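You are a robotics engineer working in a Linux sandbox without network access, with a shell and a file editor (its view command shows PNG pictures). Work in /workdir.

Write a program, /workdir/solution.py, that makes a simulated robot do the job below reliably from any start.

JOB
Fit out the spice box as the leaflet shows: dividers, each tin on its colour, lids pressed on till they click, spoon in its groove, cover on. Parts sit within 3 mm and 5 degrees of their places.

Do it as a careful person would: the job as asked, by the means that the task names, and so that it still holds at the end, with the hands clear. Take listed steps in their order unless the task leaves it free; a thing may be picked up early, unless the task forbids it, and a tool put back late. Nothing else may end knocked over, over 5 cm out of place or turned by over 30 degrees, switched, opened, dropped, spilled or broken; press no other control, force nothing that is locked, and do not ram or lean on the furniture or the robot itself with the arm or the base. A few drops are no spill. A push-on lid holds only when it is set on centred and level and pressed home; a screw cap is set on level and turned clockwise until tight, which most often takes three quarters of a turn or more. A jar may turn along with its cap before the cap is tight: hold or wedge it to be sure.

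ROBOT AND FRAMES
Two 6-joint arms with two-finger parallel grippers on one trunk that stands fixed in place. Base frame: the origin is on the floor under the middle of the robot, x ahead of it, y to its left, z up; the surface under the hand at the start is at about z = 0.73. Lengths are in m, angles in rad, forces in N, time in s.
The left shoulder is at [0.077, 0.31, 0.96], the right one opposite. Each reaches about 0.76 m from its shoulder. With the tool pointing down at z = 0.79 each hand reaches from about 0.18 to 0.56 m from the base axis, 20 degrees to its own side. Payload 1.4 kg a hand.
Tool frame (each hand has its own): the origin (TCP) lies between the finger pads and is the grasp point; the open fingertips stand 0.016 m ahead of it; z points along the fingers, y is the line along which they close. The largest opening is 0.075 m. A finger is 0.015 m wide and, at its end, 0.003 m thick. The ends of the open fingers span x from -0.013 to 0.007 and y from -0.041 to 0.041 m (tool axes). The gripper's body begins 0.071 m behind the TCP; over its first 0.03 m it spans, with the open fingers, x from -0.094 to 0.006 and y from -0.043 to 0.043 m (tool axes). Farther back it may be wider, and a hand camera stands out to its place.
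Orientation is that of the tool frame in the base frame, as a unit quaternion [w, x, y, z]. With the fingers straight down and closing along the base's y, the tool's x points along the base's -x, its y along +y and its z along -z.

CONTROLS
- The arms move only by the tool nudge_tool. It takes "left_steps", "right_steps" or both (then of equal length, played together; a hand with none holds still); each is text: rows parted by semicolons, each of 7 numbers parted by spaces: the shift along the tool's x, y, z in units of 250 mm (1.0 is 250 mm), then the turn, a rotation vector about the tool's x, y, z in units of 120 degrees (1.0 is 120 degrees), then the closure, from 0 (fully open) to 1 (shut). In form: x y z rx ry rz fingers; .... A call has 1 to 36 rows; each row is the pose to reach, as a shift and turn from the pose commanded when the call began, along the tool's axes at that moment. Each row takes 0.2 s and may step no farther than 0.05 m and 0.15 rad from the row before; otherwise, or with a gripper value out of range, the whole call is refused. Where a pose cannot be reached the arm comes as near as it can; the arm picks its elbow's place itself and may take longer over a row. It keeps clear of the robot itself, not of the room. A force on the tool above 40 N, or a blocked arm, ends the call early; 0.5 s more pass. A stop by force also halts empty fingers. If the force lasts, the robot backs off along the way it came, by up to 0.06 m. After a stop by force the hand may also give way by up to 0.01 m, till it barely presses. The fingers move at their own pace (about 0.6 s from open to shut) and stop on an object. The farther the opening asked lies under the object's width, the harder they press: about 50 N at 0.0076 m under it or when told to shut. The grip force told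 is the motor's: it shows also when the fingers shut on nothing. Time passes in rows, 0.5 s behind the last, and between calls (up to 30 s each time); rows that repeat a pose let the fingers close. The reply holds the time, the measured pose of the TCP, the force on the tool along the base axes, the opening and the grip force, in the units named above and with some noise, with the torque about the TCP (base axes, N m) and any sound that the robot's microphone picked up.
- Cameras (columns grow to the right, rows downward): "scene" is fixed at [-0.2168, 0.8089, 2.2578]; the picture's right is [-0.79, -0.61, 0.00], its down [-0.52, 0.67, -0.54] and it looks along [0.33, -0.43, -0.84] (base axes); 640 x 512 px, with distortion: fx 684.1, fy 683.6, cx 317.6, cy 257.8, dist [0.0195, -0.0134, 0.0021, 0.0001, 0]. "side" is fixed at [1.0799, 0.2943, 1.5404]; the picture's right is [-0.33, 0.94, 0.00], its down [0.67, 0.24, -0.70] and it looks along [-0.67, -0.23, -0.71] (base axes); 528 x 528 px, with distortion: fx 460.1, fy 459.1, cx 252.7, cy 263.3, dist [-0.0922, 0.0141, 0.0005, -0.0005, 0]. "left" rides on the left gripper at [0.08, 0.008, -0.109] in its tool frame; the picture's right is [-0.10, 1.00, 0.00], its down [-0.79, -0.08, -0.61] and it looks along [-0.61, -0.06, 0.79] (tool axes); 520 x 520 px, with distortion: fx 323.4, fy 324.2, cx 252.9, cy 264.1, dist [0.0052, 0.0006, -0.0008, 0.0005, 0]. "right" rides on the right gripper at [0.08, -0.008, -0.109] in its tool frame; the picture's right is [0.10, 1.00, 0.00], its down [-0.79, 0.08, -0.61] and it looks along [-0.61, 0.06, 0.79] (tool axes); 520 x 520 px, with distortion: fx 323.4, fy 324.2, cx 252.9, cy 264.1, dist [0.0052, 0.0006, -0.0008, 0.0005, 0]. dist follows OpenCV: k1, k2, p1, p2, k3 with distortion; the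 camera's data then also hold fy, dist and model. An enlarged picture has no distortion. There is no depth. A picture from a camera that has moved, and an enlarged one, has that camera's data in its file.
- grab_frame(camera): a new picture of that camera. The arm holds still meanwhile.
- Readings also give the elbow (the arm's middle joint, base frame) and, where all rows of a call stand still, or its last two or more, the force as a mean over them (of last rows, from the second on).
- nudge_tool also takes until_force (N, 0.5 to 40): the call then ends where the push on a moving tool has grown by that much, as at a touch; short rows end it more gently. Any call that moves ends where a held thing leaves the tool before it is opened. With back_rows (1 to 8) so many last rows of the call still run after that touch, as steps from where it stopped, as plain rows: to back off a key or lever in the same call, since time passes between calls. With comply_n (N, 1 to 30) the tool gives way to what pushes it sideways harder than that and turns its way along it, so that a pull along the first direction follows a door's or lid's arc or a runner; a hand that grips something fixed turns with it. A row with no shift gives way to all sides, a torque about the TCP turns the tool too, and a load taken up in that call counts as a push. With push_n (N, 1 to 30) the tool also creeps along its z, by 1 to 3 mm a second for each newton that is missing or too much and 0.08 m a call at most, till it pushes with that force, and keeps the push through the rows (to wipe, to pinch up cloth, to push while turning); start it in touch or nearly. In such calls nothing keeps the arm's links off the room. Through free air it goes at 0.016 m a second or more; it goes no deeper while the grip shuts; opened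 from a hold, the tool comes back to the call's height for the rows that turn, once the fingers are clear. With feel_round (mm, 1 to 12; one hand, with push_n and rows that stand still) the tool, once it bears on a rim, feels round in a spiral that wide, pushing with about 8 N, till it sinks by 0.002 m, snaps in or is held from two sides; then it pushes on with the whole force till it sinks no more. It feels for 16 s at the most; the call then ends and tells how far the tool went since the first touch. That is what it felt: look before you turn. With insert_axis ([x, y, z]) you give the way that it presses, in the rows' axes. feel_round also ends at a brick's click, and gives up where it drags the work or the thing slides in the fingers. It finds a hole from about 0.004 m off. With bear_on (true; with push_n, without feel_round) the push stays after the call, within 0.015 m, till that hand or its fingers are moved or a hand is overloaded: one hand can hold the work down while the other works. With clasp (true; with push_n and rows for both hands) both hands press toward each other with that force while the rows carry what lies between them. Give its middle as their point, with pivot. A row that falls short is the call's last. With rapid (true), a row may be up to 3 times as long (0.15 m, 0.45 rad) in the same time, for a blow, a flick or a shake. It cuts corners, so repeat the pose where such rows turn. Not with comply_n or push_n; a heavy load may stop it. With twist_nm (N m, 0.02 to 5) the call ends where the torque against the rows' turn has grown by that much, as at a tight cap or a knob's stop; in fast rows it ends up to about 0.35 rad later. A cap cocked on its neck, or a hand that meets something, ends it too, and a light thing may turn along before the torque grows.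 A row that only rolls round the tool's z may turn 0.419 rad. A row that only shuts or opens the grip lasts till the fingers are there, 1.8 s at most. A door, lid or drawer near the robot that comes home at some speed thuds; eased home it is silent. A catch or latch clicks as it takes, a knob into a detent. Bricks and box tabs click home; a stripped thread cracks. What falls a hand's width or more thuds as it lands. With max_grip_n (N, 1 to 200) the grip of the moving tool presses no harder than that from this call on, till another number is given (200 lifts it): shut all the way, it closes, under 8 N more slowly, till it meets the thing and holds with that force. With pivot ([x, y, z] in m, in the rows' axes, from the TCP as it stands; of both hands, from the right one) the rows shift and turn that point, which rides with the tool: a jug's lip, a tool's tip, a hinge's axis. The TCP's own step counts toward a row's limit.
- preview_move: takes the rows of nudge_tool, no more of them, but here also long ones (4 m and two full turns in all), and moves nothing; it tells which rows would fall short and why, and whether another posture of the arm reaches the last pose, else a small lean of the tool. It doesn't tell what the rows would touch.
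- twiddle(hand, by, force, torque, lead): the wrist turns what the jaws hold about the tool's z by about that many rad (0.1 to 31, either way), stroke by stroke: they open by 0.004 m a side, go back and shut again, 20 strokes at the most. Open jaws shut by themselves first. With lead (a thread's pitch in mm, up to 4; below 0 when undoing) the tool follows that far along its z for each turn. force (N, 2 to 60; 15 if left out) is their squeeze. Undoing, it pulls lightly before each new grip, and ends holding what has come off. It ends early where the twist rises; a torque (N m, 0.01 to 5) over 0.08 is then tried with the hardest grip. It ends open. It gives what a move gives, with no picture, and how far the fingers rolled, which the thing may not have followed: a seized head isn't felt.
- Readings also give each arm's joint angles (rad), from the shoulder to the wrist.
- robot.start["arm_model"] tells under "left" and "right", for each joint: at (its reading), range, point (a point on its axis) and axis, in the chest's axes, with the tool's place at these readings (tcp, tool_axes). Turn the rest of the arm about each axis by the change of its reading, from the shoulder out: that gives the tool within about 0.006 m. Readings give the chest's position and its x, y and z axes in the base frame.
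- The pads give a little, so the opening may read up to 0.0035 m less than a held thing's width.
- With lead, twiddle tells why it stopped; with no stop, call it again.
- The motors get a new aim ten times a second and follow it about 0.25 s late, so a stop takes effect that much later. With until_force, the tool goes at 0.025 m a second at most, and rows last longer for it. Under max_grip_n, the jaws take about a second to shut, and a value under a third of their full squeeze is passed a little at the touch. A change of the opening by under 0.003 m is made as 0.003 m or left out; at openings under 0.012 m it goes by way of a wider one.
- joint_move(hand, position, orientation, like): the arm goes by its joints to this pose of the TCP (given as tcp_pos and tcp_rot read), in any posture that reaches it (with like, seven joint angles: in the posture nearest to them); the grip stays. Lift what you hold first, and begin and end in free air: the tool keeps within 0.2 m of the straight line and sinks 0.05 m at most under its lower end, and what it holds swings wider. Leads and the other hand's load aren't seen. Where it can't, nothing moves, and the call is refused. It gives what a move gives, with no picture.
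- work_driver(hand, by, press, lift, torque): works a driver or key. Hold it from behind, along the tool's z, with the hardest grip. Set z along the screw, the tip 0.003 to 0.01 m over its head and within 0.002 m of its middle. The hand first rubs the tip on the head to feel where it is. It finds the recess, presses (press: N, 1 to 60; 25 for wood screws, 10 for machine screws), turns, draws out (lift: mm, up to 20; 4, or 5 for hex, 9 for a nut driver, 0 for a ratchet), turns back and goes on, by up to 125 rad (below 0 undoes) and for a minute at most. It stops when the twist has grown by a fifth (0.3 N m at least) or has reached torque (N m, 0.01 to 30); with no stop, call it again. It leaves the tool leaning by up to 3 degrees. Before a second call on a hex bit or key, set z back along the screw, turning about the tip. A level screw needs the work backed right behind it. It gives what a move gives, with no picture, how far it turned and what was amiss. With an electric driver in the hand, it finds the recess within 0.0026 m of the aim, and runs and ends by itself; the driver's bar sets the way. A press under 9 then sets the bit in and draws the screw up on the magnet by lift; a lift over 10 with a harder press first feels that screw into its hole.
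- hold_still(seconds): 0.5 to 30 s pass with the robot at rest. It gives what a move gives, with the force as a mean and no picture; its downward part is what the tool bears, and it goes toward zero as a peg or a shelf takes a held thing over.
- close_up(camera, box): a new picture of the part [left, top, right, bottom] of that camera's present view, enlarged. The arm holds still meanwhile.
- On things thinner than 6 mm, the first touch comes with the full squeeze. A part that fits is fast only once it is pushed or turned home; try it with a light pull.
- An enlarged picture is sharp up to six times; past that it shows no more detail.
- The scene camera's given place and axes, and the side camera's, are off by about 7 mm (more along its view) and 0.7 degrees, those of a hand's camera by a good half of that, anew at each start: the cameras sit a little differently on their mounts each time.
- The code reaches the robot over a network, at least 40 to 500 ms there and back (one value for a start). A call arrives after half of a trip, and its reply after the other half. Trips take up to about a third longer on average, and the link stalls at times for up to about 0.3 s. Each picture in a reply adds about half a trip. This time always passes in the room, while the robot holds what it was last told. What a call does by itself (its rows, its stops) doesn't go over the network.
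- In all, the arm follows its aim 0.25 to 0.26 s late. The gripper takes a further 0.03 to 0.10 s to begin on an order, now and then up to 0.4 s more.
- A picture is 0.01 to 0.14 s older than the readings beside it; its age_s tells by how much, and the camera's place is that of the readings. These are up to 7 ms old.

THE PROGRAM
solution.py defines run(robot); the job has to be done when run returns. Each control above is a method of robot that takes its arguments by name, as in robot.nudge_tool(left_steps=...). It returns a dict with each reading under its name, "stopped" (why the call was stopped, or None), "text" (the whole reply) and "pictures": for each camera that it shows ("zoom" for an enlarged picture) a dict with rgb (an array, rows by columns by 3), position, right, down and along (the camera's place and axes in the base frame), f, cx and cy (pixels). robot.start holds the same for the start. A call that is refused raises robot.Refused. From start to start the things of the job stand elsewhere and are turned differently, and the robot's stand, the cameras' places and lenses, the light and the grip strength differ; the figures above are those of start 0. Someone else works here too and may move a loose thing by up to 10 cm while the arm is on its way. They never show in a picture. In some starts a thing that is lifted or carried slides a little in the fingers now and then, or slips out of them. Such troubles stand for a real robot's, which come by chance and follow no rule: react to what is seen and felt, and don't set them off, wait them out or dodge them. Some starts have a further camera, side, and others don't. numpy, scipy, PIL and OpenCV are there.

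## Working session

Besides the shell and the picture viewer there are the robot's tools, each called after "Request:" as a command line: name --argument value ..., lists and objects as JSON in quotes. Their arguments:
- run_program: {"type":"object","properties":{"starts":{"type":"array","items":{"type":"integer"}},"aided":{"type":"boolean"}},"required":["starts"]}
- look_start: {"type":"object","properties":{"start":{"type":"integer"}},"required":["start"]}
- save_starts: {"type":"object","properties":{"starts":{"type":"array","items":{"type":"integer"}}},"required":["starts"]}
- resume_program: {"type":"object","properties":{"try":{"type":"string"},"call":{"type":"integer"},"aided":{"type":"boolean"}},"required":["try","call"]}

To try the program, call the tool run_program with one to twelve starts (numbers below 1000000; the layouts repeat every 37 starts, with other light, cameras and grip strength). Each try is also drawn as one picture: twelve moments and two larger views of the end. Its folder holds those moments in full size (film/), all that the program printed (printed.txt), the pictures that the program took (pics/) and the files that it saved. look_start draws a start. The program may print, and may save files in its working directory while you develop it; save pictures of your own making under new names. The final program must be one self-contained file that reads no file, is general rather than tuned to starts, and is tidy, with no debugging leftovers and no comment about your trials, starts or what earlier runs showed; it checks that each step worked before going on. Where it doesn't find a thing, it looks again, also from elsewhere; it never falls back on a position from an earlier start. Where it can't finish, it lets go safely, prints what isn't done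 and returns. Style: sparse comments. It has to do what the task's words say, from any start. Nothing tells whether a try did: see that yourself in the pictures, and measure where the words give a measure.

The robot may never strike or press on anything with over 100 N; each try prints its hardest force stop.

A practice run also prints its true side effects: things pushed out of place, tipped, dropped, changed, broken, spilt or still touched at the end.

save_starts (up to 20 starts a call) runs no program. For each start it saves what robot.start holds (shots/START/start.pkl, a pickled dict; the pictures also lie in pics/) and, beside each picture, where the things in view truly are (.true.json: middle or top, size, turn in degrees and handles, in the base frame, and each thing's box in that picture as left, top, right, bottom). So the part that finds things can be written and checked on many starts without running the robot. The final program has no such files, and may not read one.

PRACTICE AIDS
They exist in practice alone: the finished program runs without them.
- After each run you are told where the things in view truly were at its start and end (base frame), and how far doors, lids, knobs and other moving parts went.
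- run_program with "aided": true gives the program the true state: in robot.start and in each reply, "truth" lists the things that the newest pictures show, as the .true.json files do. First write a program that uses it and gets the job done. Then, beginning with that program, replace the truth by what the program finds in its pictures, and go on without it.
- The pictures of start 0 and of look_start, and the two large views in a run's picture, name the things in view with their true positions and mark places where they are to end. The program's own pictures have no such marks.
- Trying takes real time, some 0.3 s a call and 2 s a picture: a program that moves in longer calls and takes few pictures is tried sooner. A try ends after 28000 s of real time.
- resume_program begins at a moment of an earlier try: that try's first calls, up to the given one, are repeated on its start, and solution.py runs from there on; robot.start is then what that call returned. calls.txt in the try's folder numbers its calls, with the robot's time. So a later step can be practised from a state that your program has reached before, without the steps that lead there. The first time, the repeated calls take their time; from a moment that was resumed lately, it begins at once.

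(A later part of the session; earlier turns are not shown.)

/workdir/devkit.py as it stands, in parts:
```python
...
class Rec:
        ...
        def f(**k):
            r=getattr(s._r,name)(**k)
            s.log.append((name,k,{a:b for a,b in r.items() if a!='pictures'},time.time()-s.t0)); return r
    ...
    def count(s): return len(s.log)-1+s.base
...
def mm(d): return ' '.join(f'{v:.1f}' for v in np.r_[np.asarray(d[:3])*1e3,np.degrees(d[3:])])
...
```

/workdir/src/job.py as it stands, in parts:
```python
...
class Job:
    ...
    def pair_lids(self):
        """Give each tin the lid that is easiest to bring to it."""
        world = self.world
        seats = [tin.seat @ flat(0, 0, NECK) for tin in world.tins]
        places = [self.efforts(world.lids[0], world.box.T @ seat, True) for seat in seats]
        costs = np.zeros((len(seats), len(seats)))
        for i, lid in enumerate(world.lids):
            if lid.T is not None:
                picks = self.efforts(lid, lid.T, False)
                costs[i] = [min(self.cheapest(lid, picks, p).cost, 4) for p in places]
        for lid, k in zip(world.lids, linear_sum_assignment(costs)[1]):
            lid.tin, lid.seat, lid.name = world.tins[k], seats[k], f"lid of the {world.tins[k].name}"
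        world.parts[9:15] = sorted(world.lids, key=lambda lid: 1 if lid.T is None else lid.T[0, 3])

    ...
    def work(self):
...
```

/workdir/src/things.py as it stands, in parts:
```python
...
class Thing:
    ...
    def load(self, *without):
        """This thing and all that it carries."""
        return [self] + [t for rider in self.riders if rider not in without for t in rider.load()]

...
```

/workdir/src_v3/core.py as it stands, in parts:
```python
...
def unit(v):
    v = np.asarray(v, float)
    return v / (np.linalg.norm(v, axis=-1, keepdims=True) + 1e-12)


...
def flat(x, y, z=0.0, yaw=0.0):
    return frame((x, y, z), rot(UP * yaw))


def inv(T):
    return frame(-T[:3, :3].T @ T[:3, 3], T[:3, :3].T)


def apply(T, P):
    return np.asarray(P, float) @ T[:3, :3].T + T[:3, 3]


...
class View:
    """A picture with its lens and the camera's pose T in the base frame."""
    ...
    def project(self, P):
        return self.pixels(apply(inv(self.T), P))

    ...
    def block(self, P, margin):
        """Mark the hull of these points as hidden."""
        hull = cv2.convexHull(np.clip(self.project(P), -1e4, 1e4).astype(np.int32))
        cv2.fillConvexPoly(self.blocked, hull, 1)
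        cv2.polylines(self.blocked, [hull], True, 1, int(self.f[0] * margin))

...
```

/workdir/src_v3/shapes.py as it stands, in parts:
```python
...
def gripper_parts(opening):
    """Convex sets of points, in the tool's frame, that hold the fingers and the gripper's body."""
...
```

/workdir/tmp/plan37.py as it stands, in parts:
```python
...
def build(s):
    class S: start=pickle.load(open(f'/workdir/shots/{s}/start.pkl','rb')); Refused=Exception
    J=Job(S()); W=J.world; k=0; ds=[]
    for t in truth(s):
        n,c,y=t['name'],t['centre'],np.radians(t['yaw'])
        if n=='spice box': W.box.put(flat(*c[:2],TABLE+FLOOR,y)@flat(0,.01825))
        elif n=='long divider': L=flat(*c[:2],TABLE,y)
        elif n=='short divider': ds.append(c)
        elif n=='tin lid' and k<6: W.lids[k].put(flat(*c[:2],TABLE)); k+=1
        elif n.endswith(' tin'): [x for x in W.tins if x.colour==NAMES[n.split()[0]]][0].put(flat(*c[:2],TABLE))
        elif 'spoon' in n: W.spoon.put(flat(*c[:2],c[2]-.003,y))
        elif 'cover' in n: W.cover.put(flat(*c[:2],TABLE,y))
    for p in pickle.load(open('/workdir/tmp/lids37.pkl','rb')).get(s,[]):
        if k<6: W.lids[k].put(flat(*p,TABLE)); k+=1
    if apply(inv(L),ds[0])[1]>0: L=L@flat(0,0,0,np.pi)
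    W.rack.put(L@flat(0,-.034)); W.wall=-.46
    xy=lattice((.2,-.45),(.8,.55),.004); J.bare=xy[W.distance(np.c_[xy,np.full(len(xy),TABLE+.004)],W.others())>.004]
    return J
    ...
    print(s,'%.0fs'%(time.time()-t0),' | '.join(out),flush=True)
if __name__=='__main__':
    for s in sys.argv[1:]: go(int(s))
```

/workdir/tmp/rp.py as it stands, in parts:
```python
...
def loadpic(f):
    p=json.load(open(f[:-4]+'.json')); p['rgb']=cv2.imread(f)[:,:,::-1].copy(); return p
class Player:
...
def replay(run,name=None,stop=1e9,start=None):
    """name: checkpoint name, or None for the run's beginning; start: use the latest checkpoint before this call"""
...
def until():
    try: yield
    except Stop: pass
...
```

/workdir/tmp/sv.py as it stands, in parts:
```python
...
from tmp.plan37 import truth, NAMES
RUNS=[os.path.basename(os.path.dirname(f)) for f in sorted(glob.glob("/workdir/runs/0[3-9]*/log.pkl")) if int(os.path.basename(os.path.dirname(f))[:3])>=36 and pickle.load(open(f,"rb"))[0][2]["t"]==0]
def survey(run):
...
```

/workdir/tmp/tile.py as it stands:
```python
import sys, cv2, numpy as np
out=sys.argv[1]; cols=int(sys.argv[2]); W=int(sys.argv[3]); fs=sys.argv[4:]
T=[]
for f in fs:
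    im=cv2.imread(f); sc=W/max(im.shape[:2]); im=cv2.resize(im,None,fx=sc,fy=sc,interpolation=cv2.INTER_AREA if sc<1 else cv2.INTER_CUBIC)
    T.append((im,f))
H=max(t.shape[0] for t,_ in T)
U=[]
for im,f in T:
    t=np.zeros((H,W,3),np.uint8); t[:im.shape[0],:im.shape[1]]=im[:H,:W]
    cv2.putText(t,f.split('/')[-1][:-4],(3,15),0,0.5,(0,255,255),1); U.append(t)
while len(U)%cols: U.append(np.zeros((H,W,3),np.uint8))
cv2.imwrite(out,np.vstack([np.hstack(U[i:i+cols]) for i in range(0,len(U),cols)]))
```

View /workdir/runs/043_start9/film.png

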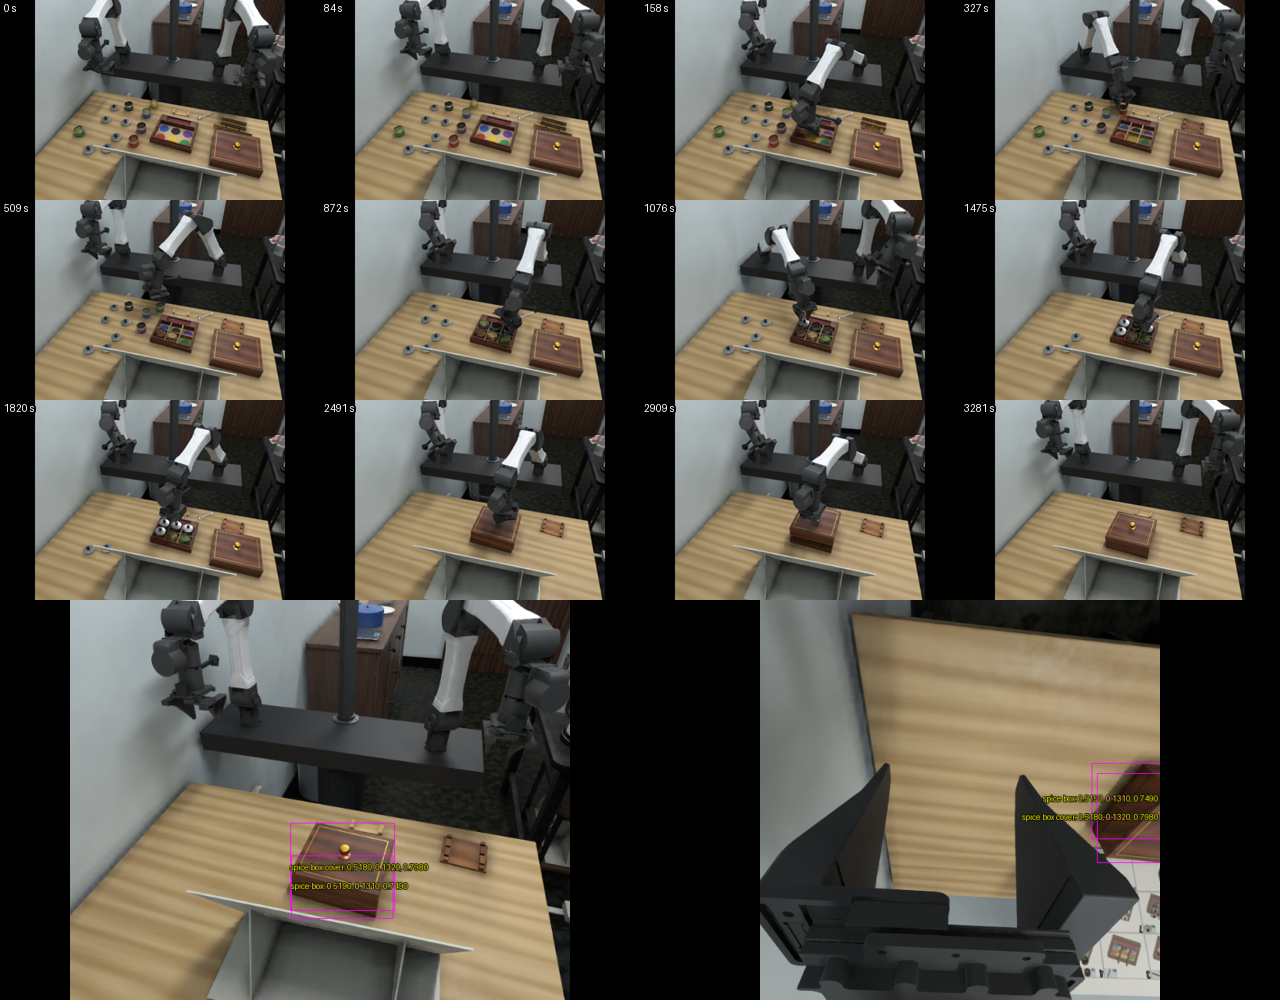

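```bash
cd /workdir && cat > tmp/t1.py <<'E'
from tmp.rp import *
import devkit
for run,stop in (('043_start9',1048),('043_start20',937)):
    J=replay(run,'s15',stop); W=J.world
    orig=Job.see_box if not hasattr(Job,'o') else Job.o; Job.o=orig
    def see_box(s,trip,view,sigma,search):
        T=orig(s,trip,view,sigma,search); f=s.debug[-1]
        if search is not None:
            t=f.traces[0]; im=cv2.resize(np.ascontiguousarray((255*(view.img[:,:,::-1]/255)**.6).astype(np.uint8)),None,fx=2,fy=2,interpolation=cv2.INTER_CUBIC)
            for (u,v),ok in zip(view.project(apply(f.T,t.P))*2+.5,f.good): cv2.circle(im,(int(round(u)),int(round(v))),1,(0,255,0) if ok else (255,0,255),-1)
            cv2.imwrite('/workdir/tmp/b_%s.png'%run,im); print(s.said,mm(f.spread))
        return T
    Job.see_box=see_box
    with until(): J.work()
E
./py tmp/t1.py; ./py tmp/tile.py tmp/a.png 2 1000 tmp/b_043_start9.png tmp/b_043_start20.png
```

```text
 0.51/799 0.0 -0.2 0.1 -0.1 0.1 0.1 0.3 0.2 0.2 0.1 0.1 0.1
 0.48/722 -2.9 1.1 -1.5 -0.7 0.5 0.3 0.4 0.2 0.2 0.1 0.1 0.1
```

View /workdir/tmp/a.png

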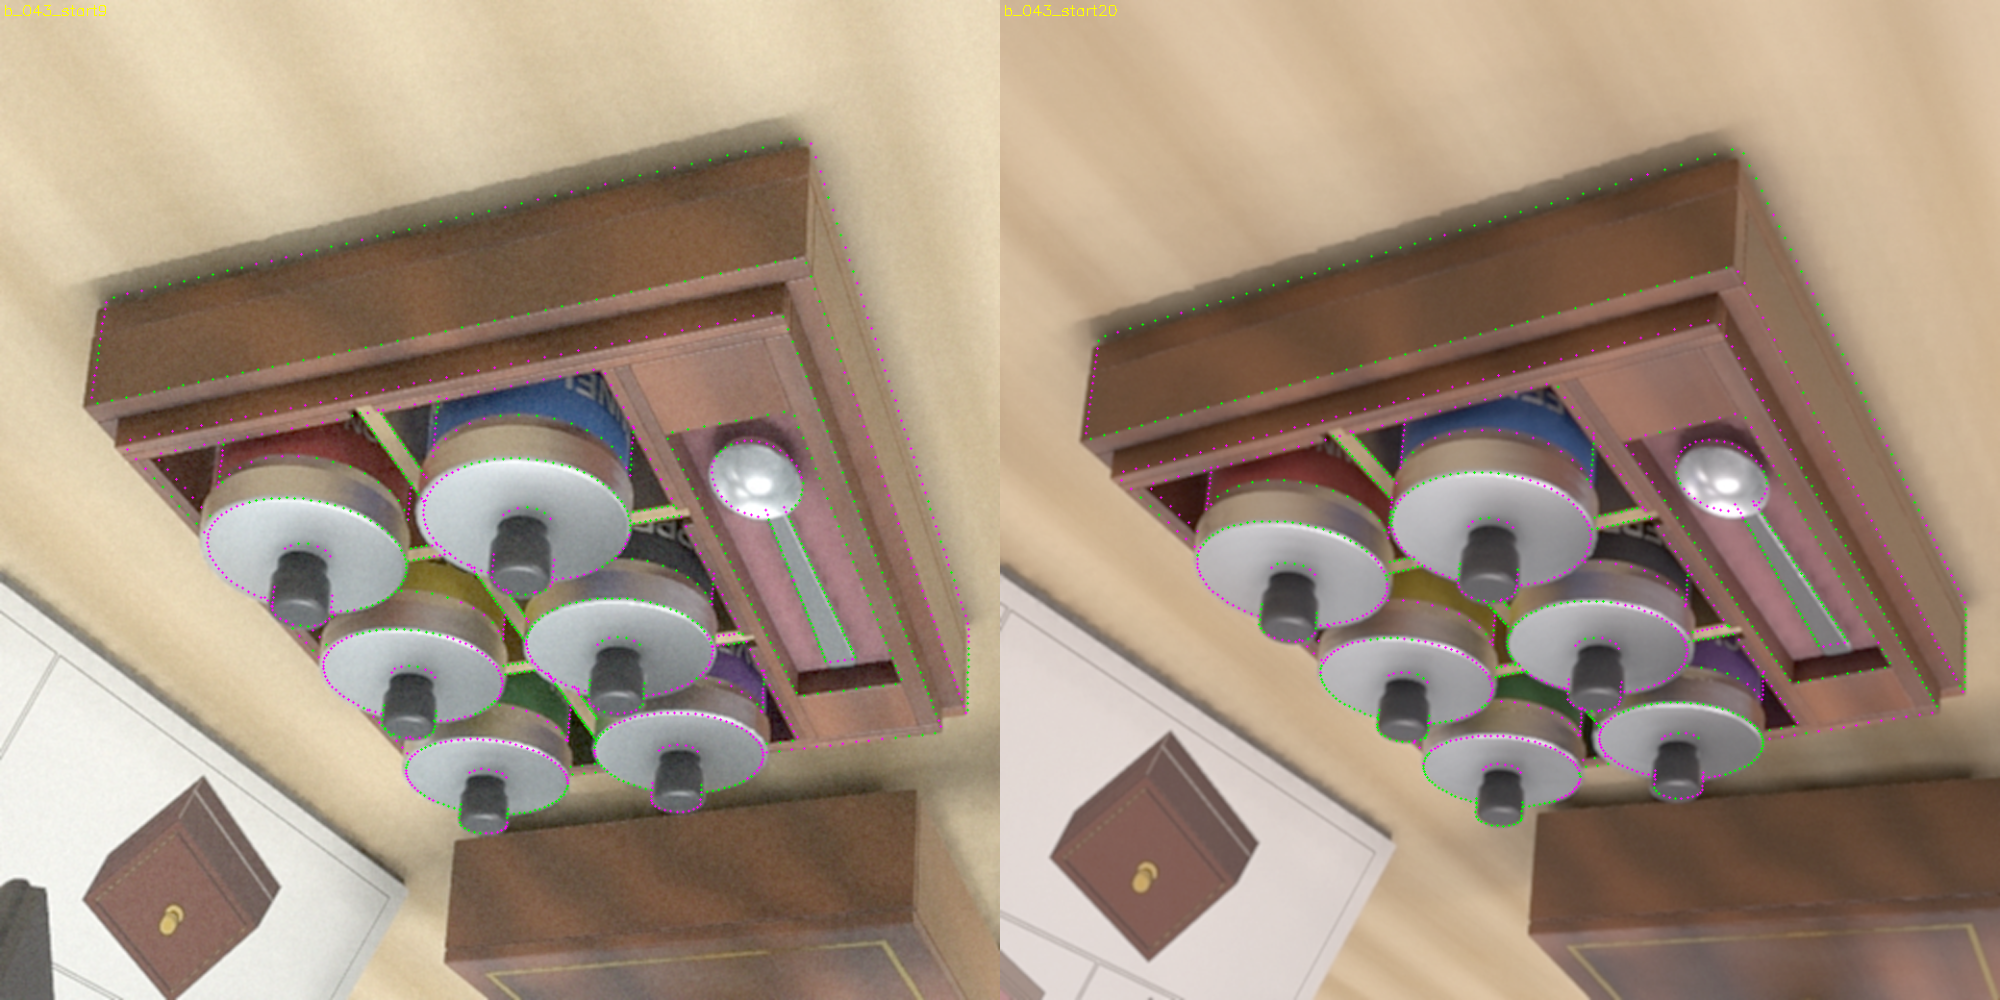

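```bash
cd /workdir && cat > tmp/acc.py <<'E'
import sys; sys.path.insert(0,'/workdir')
from devkit import *; from job import *
NAMES=dict(cinnamon='red',ginger='yellow',cardamom='green',fennel='blue',pepper='black',cloves='purple')
def recs(d):
    f=open(d+'/rec.pkl','rb'); out=[]
    while True:
        try: out.append(pickle.load(f))
        except EOFError: return out
def boxof(tr):
    b=[t for t in tr if t['name']=='spice box']
    return None if not b else flat(*b[0]['centre'][:2],TABLE+FLOOR,np.radians(b[0]['yaw']))@flat(0,.01825)
def true_off(tr,B,kind,xy):
    c=[apply(inv(B),t['centre']) for t in tr if (t['name']=='tin lid' if kind=='lid' else t['name'].endswith(' tin') if kind=='tin' else kind in t['name'])]
    c=[p for p in c if np.hypot(*(p[:2]-xy))<.02]
    return (c[0]-np.r_[xy,{'lid':.047,'tin':.021,'spoon':.023,'divider':.013}[kind]])*1e3 if c else None
if __name__=='__main__':
  for d in sorted(glob.glob(f'/workdir/runs/{sys.argv[1]}*')):
    L=pickle.load(open(d+'/log.pkl','rb')); R=recs(d); print('==',d[-8:]); last=None; E=[]
    for r in R:
        tag,c,name,arm,seat,X,BT,sup,views,riders=r
        kind='lid' if 'lid' in name else name.split()[-1]
        tr=L[c][2].get('truth'); B=boxof(tr)
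        if B is None: continue
        est=(seat@X)[:3,3]-seat[:3,3]; t=true_off(tr,B,kind,seat[:2,3])
        if tag=='rests' and kind!='divider' and t is not None:
            eye=[unit(apply(inv(BT),v[0][:3,3])) for v in views]
            f=lambda v:'%5.1f %5.1f %4.1f'%tuple(v)
            print('%-10s c%4d %s'%((kind[0]+' '+name.replace('lid of the ',''))[:10],c,arm[0]),'obs',f(last[0]),'true',f(last[1]) if last[1] is not None else '','| rests',f(est*1e3),'true',f(t),'| err %5.1f %5.1f'%tuple(est[:2]*1e3-t[:2]),'%.2f'%sup)
        last=est*1e3,t
    print('eyes',np.round(eye,1).tolist())
E
./py tmp/acc.py 043_start20;./py tmp/acc.py 043_start9; ./py tmp/acc.py 043_start27
```

```text
== _start20
t red tin  c 174 l obs   1.0   0.6  0.3 true   1.2  -0.2  0.0 | rests   1.1   1.5 -0.4 true   1.2  -0.2  0.0 | err  -0.0   1.6 0.61
t yellow t c 199 l obs   1.1  -0.2 -0.1 true   1.2  -3.2  1.0 | rests   0.7  -0.6 -1.2 true   1.2  -3.2  0.0 | err  -0.5   2.7 0.63
t green ti c 229 l obs  -0.5  -1.6  0.2 true   0.2  -2.3  0.0 | rests  -0.2  -0.3 -1.0 true   0.2  -2.3  0.0 | err  -0.4   2.0 0.60
t blue tin c 255 r obs   1.4   0.1 -0.0 true   2.2  -1.2  1.0 | rests   1.7  -0.3  0.0 true   2.2  -1.2  0.0 | err  -0.6   0.9 0.51
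t black ti c 294 l obs   1.3  -0.7  1.3 true   2.2  -2.2  2.0 | rests   1.6  -0.4 -0.9 true   3.2  -2.2  0.0 | err  -1.6   1.8 0.58
t purple t c 320 l obs  -0.6   0.4  1.5 true   1.2   0.7  1.0 | rests   0.7   1.9 -0.4 true   1.2   0.7  0.0 | err  -0.4   1.2 0.60
t black ti c 356 l obs   2.7   5.1  2.5 true   3.1   3.8  3.0 | rests   2.8   4.6 -0.7 true   3.1   3.8  0.0 | err  -0.3   0.8 0.60
t black ti c 371 l obs   0.8   0.9 -1.0 true   2.2  -0.2  0.0 | rests   2.0   0.8 -0.2 true   2.2  -0.2  0.0 | err  -0.2   1.0 0.62
t yellow t c 396 l obs  -0.1  -0.1 -0.3 true   0.2  -2.2  1.0 | rests  -0.8  -0.8 -0.8 true   0.2  -2.2  0.0 | err  -1.0   1.4 0.63
l purple t c 447 l obs  -1.0  -0.8 -0.5 true   1.2  -2.3  1.0 | rests  -0.9   0.3 -1.3 true   1.2  -0.3  0.0 | err  -2.1   0.6 0.68
t green ti c 461 l obs   0.2  -1.1 -0.4 true  -0.8  -2.3  0.0 | rests  -1.0  -0.6 -0.8 true  -0.8  -2.3  0.0 | err  -0.2   1.7 0.63
t blue tin c 478 l obs   0.2  -0.4 -0.1 true   0.2  -1.2  0.0 | rests  -0.6  -0.9 -0.4 true   0.2  -1.2  0.0 | err  -0.8   0.3 0.64
l yellow t c 519 l obs   1.3   0.2 -0.0 true   1.2  -1.2  1.0 | rests  -0.2  -0.2 -0.4 true   1.2  -1.2  0.0 | err  -1.4   1.0 0.67
l black ti c 618 l obs  -1.4   0.4  0.8 true  -0.8  -0.3  1.0 | rests  -3.4  -2.2 -0.3 true  -1.7  -3.3  0.0 | err  -1.7   1.1 0.59
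l black ti c 635 l obs   0.6   1.2  1.6 true   0.2   0.8  2.0 | rests  -0.9  -1.7 -0.3 true   0.2  -1.2  0.0 | err  -1.1  -0.5 0.48
l red tin  c 762 l obs  -1.1  -1.2  0.4 true  -0.8  -0.2  0.0 | rests  -1.0  -1.2  0.3 true  -0.8  -1.2  0.0 | err  -0.2  -0.0 0.68
s spoon    c 858 l obs  -0.3  -0.8  3.6 true  -2.9  -1.3  1.0 | rests  -3.1  -0.6  1.4 true  -2.9  -1.3  0.0 | err  -0.2   0.7 0.87
s spoon    c 894 l obs  -3.0   1.0  2.5 true  -5.0   0.7  0.0 | rests  -6.0   0.9  1.9 true  -5.0   0.7  0.0 | err  -1.0   0.3 0.83
s spoon    c 926 l obs   0.9  -0.5  2.2 true  -1.9  -1.3  0.0 | rests  -0.3  -0.6  1.8 true  -1.9  -1.3  0.0 | err   1.6   0.7 0.78
eyes [[-0.4, -0.3, 0.9], [0.7, -0.4, 0.5]]
== 3_start9
t red tin  c 173 l obs  -0.9   0.3  0.3 true  -1.4  -0.1  1.0 | rests  -1.1   0.2 -0.6 true  -1.4  -0.1  0.0 | err   0.4   0.3 0.66
t yellow t c 205 l obs   0.1   0.6  0.4 true   1.4   0.9  1.0 | rests   0.6   1.8 -0.2 true   1.4   1.9  0.0 | err  -0.7  -0.1 0.58
t green ti c 253 l obs  -0.4   1.3  0.4 true  -0.6  -0.4  0.0 | rests  -0.7   1.5  0.2 true  -0.6  -0.4  0.0 | err  -0.1   1.8 0.56
t yellow t c 275 l obs  -0.0  -1.0  0.1 true  -1.3  -4.3  1.0 | rests  -1.8  -2.2 -0.4 true  -1.3  -4.3  0.0 | err  -0.5   2.0 0.58
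t yellow t c 297 l obs   0.1  -1.3  0.7 true   0.6  -2.2  1.0 | rests  -0.1  -0.3 -0.4 true   0.5  -1.2  0.0 | err  -0.6   0.9 0.61
t blue tin c 327 l obs  -0.5  -1.2  0.1 true  -0.2  -2.1  0.0 | rests  -0.5  -1.0 -0.2 true  -0.2  -2.1  0.0 | err  -0.3   1.1 0.61
t black ti c 363 l obs   0.5  -0.9  0.5 true   1.7  -2.2  1.0 | rests   0.7  -1.1 -0.5 true   1.7  -2.2  0.0 | err  -1.0   1.0 0.55
t purple t c 406 l obs   1.7  -1.0  0.2 true   1.6  -0.3  0.0 | rests   1.9   0.4 -0.7 true   1.6  -0.3  0.0 | err   0.4   0.7 0.63
t black ti c 432 l obs  -1.2   0.9  0.1 true  -1.4   0.7  0.0 | rests  -1.2   2.7 -0.7 true  -1.4   0.7  0.0 | err   0.3   2.1 0.65
t black ti c 455 l obs   0.8  -1.4 -0.1 true   0.7  -2.2  0.0 | rests   0.8  -1.2 -0.5 true   0.7  -2.2  0.0 | err   0.1   1.0 0.63
l blue tin c 497 r obs   0.8   0.1 -0.6 true  -0.3  -0.1  1.0 | rests   0.7   0.9 -0.9 true  -0.3   0.9  0.0 | err   1.0   0.0 0.58
l red tin  c 618 l obs  -1.6  -0.3  0.3 true  -2.3  -2.2  1.0 | rests  -2.8  -1.4 -0.1 true  -2.3  -3.2  0.0 | err  -0.5   1.8 0.65
l red tin  c 716 l obs  -1.2  -0.5  0.5 true  -1.3  -2.1  1.0 | rests  -1.5  -2.3  0.9 true  -1.3  -2.1  0.0 | err  -0.2  -0.1 0.56
l red tin  c 755 l obs   0.3   1.0  0.7 true   0.5   1.0  0.0 | rests   0.9   2.6 -0.1 true   0.5   1.0  0.0 | err   0.4   1.7 0.58
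l red tin  c 778 l obs  -0.2  -0.9  1.3 true   0.6  -1.0  1.0 | rests   0.6  -0.2 -0.1 true   0.7  -2.0  0.0 | err  -0.1   1.8 0.57
l green ti c 959 l obs  -1.3   1.7  0.4 true  -0.6   0.6  1.0 | rests  -1.0   1.8 -0.1 true   0.4   0.7  0.0 | err  -1.3   1.1 0.62
l yellow t c1007 l obs   1.3   0.2  1.9 true   1.6  -2.1  2.0 | rests  -0.5  -0.8 -0.3 true   0.6  -3.2  0.0 | err  -1.1   2.3 0.57
s spoon    c1035 l obs   0.3  -0.1  1.1 true  -1.8  -0.4  0.0 | rests  -1.3   0.3  0.1 true  -1.9   0.6  0.0 | err   0.5  -0.3 0.72
eyes [[-0.3, -0.3, 0.9], [0.8, -0.3, 0.6]]
== _start27
t red tin  c 179 l obs   0.3   1.4  0.5 true   1.0   0.8  0.0 | rests   1.2   2.3 -0.6 true   1.0   0.8  0.0 | err   0.2   1.5 0.64
t red tin  c 195 l obs   0.2   0.1  0.8 true   0.0  -1.2  2.0 | rests  -1.1  -2.2  0.3 true  -1.0  -2.2  0.0 | err  -0.1   0.1 0.62
t red tin  c 218 l obs   0.1  -0.5  0.6 true   0.0  -1.2  0.0 | rests   0.3   0.2 -0.1 true   0.0  -1.2  0.0 | err   0.3   1.4 0.63
t yellow t c 249 l obs  -0.4   0.5  0.2 true   0.0  -2.2  1.0 | rests  -0.7  -0.1 -0.8 true   0.0  -2.2  0.0 | err  -0.7   2.1 0.57
t green ti c 293 l obs  -1.3   0.9  0.2 true  -1.0  -0.2  0.0 | rests  -2.0   1.1 -1.7 true  -1.0  -0.2  0.0 | err  -1.0   1.4 0.58
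t green ti c 326 l obs   0.6   1.3  1.7 true   3.0  -0.2  1.0 | rests   1.0  -0.1 -0.6 true   3.0  -1.2  0.0 | err  -2.0   1.1 0.56
t blue tin c 362 r obs   0.7  -0.1 -0.6 true   1.0  -0.2  0.0 | rests   1.2  -0.2 -0.4 true   1.0  -0.2  0.0 | err   0.2   0.0 0.59
t black ti c 389 l obs  -1.0  -0.7  0.7 true   0.0  -2.2  2.0 | rests  -0.9  -0.8 -0.7 true   0.0  -2.2  0.0 | err  -0.9   1.4 0.64
t purple t c 436 l obs   0.5   0.6  0.4 true   1.0   0.8  1.0 | rests   0.5   0.6 -0.8 true   1.0   0.8  0.0 | err  -0.5  -0.1 0.71
t green ti c 465 l obs  -1.4   0.7  1.1 true   0.0   0.8  0.0 | rests  -0.7   1.3  0.6 true   0.0   0.8  0.0 | err  -0.7   0.5 0.62
l purple t c 559 l obs  -0.6  -1.3 -0.1 true  -1.0  -1.2  1.0 | rests  -3.4  -2.6 -1.1 true  -1.0  -2.2  0.0 | err  -2.4  -0.4 0.58
t yellow t c 588 l obs  -0.5  -1.2 -0.3 true   0.0  -3.2  0.0 | rests  -1.9  -2.0 -0.6 true   0.0  -4.2  0.0 | err  -1.9   2.2 0.62
t yellow t c 603 l obs  -0.6   0.4  1.4 true   0.0  -2.2  1.0 | rests  -1.6  -0.6 -0.6 true   0.0  -2.2  0.0 | err  -1.6   1.7 0.57
t green ti c 624 l obs   0.2  -1.6  0.6 true   2.0  -2.2  0.0 | rests  -0.5  -1.0 -1.2 true   2.0  -2.2  0.0 | err  -2.5   1.3 0.52
l purple t c 650 l obs   0.9  -1.1  1.4 true   1.0  -2.2  3.0 | rests  -1.9  -4.1 -1.0 true   1.0  -4.2  0.0 | err  -2.9   0.1 0.51
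l purple t c 684 l obs   0.6   0.7  1.6 true   1.0  -0.2  3.0 | rests  -1.3   0.1 -1.0 true   0.0  -1.2  0.0 | err  -1.3   1.4 0.68
t black ti c 758 l obs  -0.6   0.6 -1.1 true   1.0   0.8  0.0 | rests  -0.7   0.6 -0.2 true   0.0   0.8  0.0 | err  -0.7  -0.1 0.73
l yellow t c 830 l obs  -1.1  -0.7  0.3 true  -1.0  -2.2  1.0 | rests  -3.1  -1.3 -0.5 true  -1.0  -3.2  0.0 | err  -2.1   2.0 0.68
l yellow t c 848 l obs  -1.2  -0.3  0.8 true  -1.0  -2.2  2.0 | rests  -2.3  -1.9 -0.6 true  -2.0  -4.2  0.0 | err  -0.3   2.3 0.64
l yellow t c 871 l obs   0.5  -1.5  0.6 true   0.0  -3.2  2.0 | rests  -1.9  -2.4 -0.4 true   0.0  -4.2  0.0 | err  -1.9   1.9 0.64
l yellow t c 899 l obs  -0.1  -1.8 -0.3 true   0.0  -3.2  1.0 | rests  -0.8  -2.1 -0.5 true  -1.0  -4.2  0.0 | err   0.2   2.1 0.60
l black ti c 962 l obs  -0.3  -1.1  0.2 true   0.0  -2.2  1.0 | rests  -1.2  -2.0 -0.5 true  -1.0  -4.2  0.0 | err  -0.2   2.3 0.60
l yellow t c 985 l obs  -1.1  -1.2  0.5 true  -1.0  -2.2  1.0 | rests  -2.8  -2.1 -0.3 true  -2.0  -3.2  0.0 | err  -0.8   1.2 0.72
l yellow t c1012 l obs  -0.5  -0.1  0.7 true  -1.0  -1.2  1.0 | rests  -1.9  -0.8 -0.3 true  -1.0  -2.2  0.0 | err  -0.9   1.4 0.70
l black ti c1028 l obs  -0.4  -1.1 -0.4 true  -1.0  -3.2  0.0 | rests  -0.5  -1.1 -0.5 true   0.0  -3.2  0.0 | err  -0.5   2.1 0.65
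l red tin  c1097 l obs   1.5   1.1  0.1 true   1.0   0.8  0.0 | rests   0.8   1.4 -0.3 true   1.0   0.8  0.0 | err  -0.2   0.7 0.58
s spoon    c1159 l obs  -0.2  -1.6  1.0 true  -1.0  -2.2  0.0 | rests  -0.5  -1.7  0.9 true  -1.0  -2.2  0.0 | err   0.5   0.6 0.95
eyes [[-0.3, -0.3, 0.9], [0.7, -0.4, 0.5]]
```

```bash
cd /workdir && cat > tmp/t1.py <<'E'
from tmp.rp import *
import job as jb
run,ck,stop=sys.argv[1],sys.argv[2],int(sys.argv[3])
J=replay(run,ck,stop+1); W=J.world
def snap(s,fits):
    if s.link.robot.count()!=stop: return
    ims={}; k=4
    for f in fits:
        i=0
        for t in f.traces:
            v=t.view; c=v.project(apply(s.world.box.T@s.trip.seat,[0,0,.02]))
            im=ims.setdefault(id(v),[cv2.resize(np.ascontiguousarray((255*(v.img[:,:,::-1]/255)**.6).astype(np.uint8)),None,fx=k,fy=k,interpolation=cv2.INTER_CUBIC),c])[0]
            g=f.good[i:i+len(t.P)]; i+=len(t.P)
            uv=v.project(apply(f.T if f is fits[-1] else s.world.box.T,t.P))
            for (u,w),ok in zip(uv*k+(k-1)/2,g): cv2.circle(im,(int(round(u)),int(round(w))),2,((0,255,0) if ok else (255,0,255)) if f is fits[-1] else ((255,255,0) if ok else (0,0,255)),-1)
    out=[]
    for im,c in ims.values():
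        c=np.clip(c*k,500,len(im)-500).astype(int); out.append(im[c[1]-500:c[1]+500,c[0]-500:c[0]+500])
    cv2.imwrite('/workdir/tmp/a.png',np.hstack(out)); print(s.said)
jb.snap=snap
with until(): J.work()
E
./py tmp/t1.py 043_start27 t3 249
```

```text
 0.67/848 -0.1 0.1 0.0 0.0 0.0 -0.0 0.77/666 0.4 -0.3 0.4 0.1 0.1 -0.1
```

View /workdir/tmp/a.png

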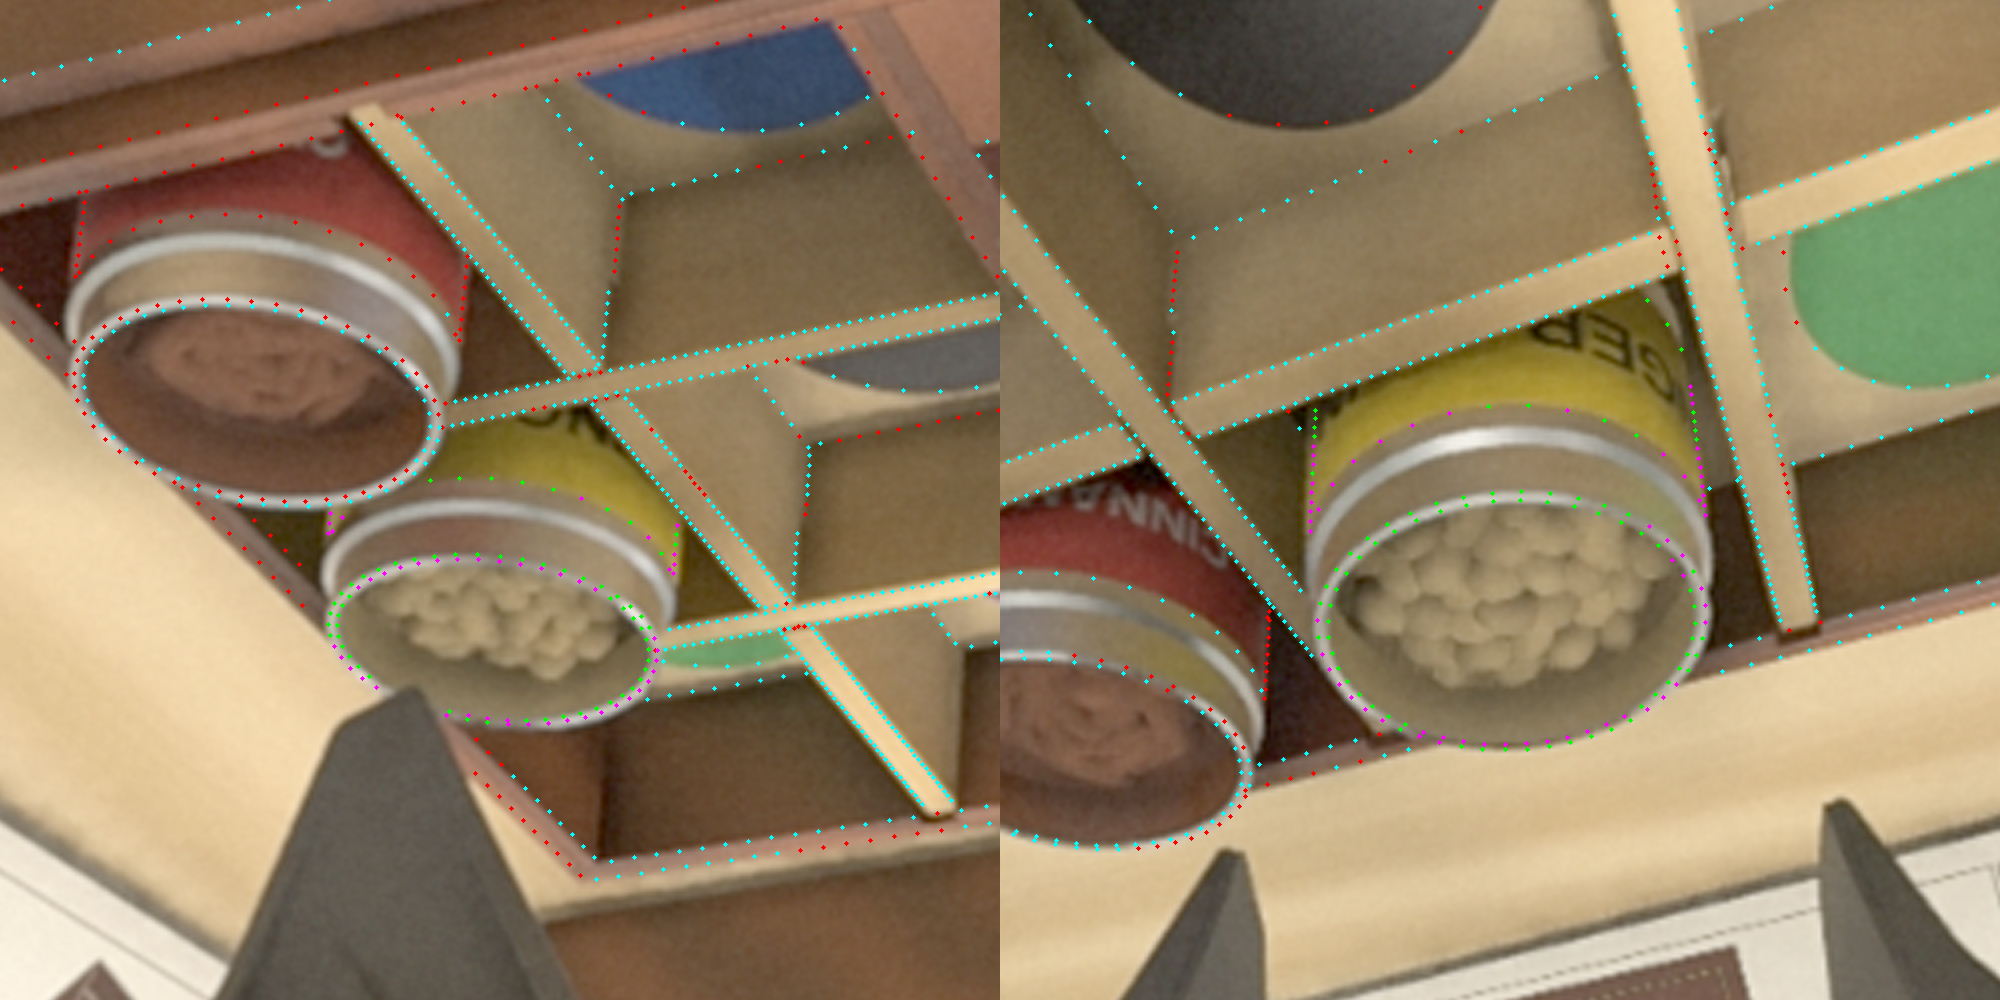

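```bash
cd /workdir && sed -n 84,100p src/core.py; cat > tmp/bed.py <<'E'
"""samples of things at rest in the box, with truth"""
from tmp.rp import *
from tmp.acc import recs, boxof, NAMES
OFF=.018
def samples(pat,tags=('rests',)):
    for d in sorted(glob.glob(f'/workdir/runs/{pat}*')):
        P=Player(d); L=P.L
        for r in recs(d):
            tag,c,name,arm,seat,X,BT,sup,views,riders=r
            if tag not in tags: continue
            tr=L[c][2]['truth']; B=boxof(tr)
            if B is None: continue
            B=B@flat(0,OFF-.01825)
            true=[]
            for t in tr:
                p=apply(inv(B),t['centre'])
                if abs(p[0])>.08 or not -.09<p[1]<.05 or p[2]>.05: continue
                if t['name']=='tin lid' and abs(p[2]-.047)<.002: true.append(('lid',min(SPOTS,key=lambda c:np.hypot(*(p[:2]-SPOTS[c]))),p[:2]))
                elif t['name'].endswith(' tin'): true.append(('tin',NAMES[t['name'].split()[0]],p[:2]))
                elif 'divider' in t['name']: true.append(('div',t['name'],p[:2]))
            k=c
            while 'left_opening' not in L[k][2]: k-=1
            other='left' if arm=='right' else 'right'
            yield dict(run=d[-11:],c=c,name=name,arm=arm,seat=seat,X=X,BT=BT,views=views,riders=riders,true=true,files=(P.pic[c-1],P.pic[c]),open=(L[k][2][arm+'_opening'],L[k][2][other+'_opening']))
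def load(s):
    out=[]
    for f,(T,tool),op in zip(s['files'],s['views'],s['open']):
        v=View(loadpic(f)); v.T=inv(s['BT'])@T; v.tool=inv(s['BT'])@tool
        for part in gripper_parts(op): v.block(apply(v.tool,part),.02)
        out.append(v)
    for part in gripper_parts(s['open'][0]): out[1].block(apply(out[0].tool,part),.005)
    return out
if __name__=='__main__':
    S=list(samples('043')); pickle.dump(S,open('/workdir/tmp/bed.pkl','wb')); print(len(S))
    D=[(s['run'],n,p) for s in S for k,n,p in s['true'] if k=='div']
    for n in('long','short'): print(n,np.mean([p for r,m,p in D if n in m],0)*1e3, np.mean([abs(p) for r,m,p in D if n in m],0)*1e3)
    print(S[20]['riders'].keys())
E
./py tmp/bed.py
```

```text
class View:
    """A picture with its lens and the camera's pose T in the base frame."""

    def __init__(self, pic):
        self.rgb = np.asarray(pic["rgb"])
        self.img = self.rgb.astype(np.float32)
        self.h, self.w = self.rgb.shape[:2]
        self.f = np.array([pic["f"], pic.get("fy", pic["f"])], float)
        self.c = np.array([pic["cx"], pic["cy"]], float)
        self.dist = np.array(pic.get("dist", np.zeros(5)), float)
        axes = np.column_stack([pic["right"], pic["down"], pic["along"]])
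        self.told = frame(pic["position"], orthonormal(axes))
        self.T = self.told
        self.blocked = np.zeros((self.h, self.w), np.uint8)
        self.tones = None
190
long [-0.  0.] [0.3 0.3]
short [0.6 0.1] [30.   0.3]
dict_keys(['long divider', 'short divider', 'yellow tin', 'lid of the yellow tin', 'green tin', 'lid of the green tin', 'black tin', 'lid of the black tin', 'purple tin', 'lid of the purple tin', 'blue tin', 'lid of the blue tin', 'red tin'])
```

```bash
cd /workdir && ls && wc -l src/*.py && cat pipeline.py && cat build.py
```

```text
__pycache__
aims.py
build.py
ck
ck_old
dev0.py
dev1.py
devkit.py
dry.py
dv.py
final.py
lg.py
off.py
pics
pipeline.py
py
runs
shots
solution.py
src
src_v1
src_v2
src_v3
start0
tmp
   274 src/arm.py
    57 src/calib.py
   146 src/core.py
   107 src/find.py
   217 src/fit.py
   150 src/grasps.py
   755 src/job.py
    80 src/kin.py
    14 src/main.py
    49 src/plan0.py
   172 src/shapes.py
   187 src/things.py
    51 src/tones.py
  2259 total
import sys; sys.path.insert(0,'/workdir')
from devkit import *
from job import *
@harness
def run(R):
    J=begin(R)
    try: J.work()
    except Trouble as t: print('STOPPED',t)
    J.leave()
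    print('left:',[t.name for t in J.world.todo()])
import re
HEAD='''"""Fit out the spice box: dividers, tins, lids, spoon and cover.

Things are found by their colours and then placed exactly by fitting their edges in the hand cameras' pictures.
One hand carries each part while the other one's camera watches it go into the box.
"""
'''
PARTS=[('core','Geometry and pictures'),('kin','Kinematics'),('fit','Fitting shapes to pictures'),('tones','Colours'),('shapes','Shapes'),
 ('find','Seeking things'),('things','The things on the table'),('arm','Moving an arm'),('calib','Calibration'),('plan0','Poses to look from'),('grasps','Grasps'),('job','The job'),('main',None)]
out=HEAD
for k,(name,title) in enumerate(PARTS):
    lines=[l for l in open(f'/workdir/src/{name}.py').read().split('\n') if not l.rstrip().endswith('#dev')]
    text='\n'.join(lines).strip('\n')+'\n'
    if k==0:
        i=text.index('\nUP ='); out+=text[:i]+f'\n# {title}\n'+text[i:]
    else:
        out+='\n\n'+(f'# {title}\n\n' if title else '')+text
out=re.sub(r'\n{4,}','\n\n\n',out)
assert '#dev' not in out and 'note(' not in out and 'self.said' not in out
compile(out,'solution.py','exec'); open('/workdir/final.py','w').write(out); print(out.count('\n'),'lines; longest',max(map(len,out.split('\n'))))
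```

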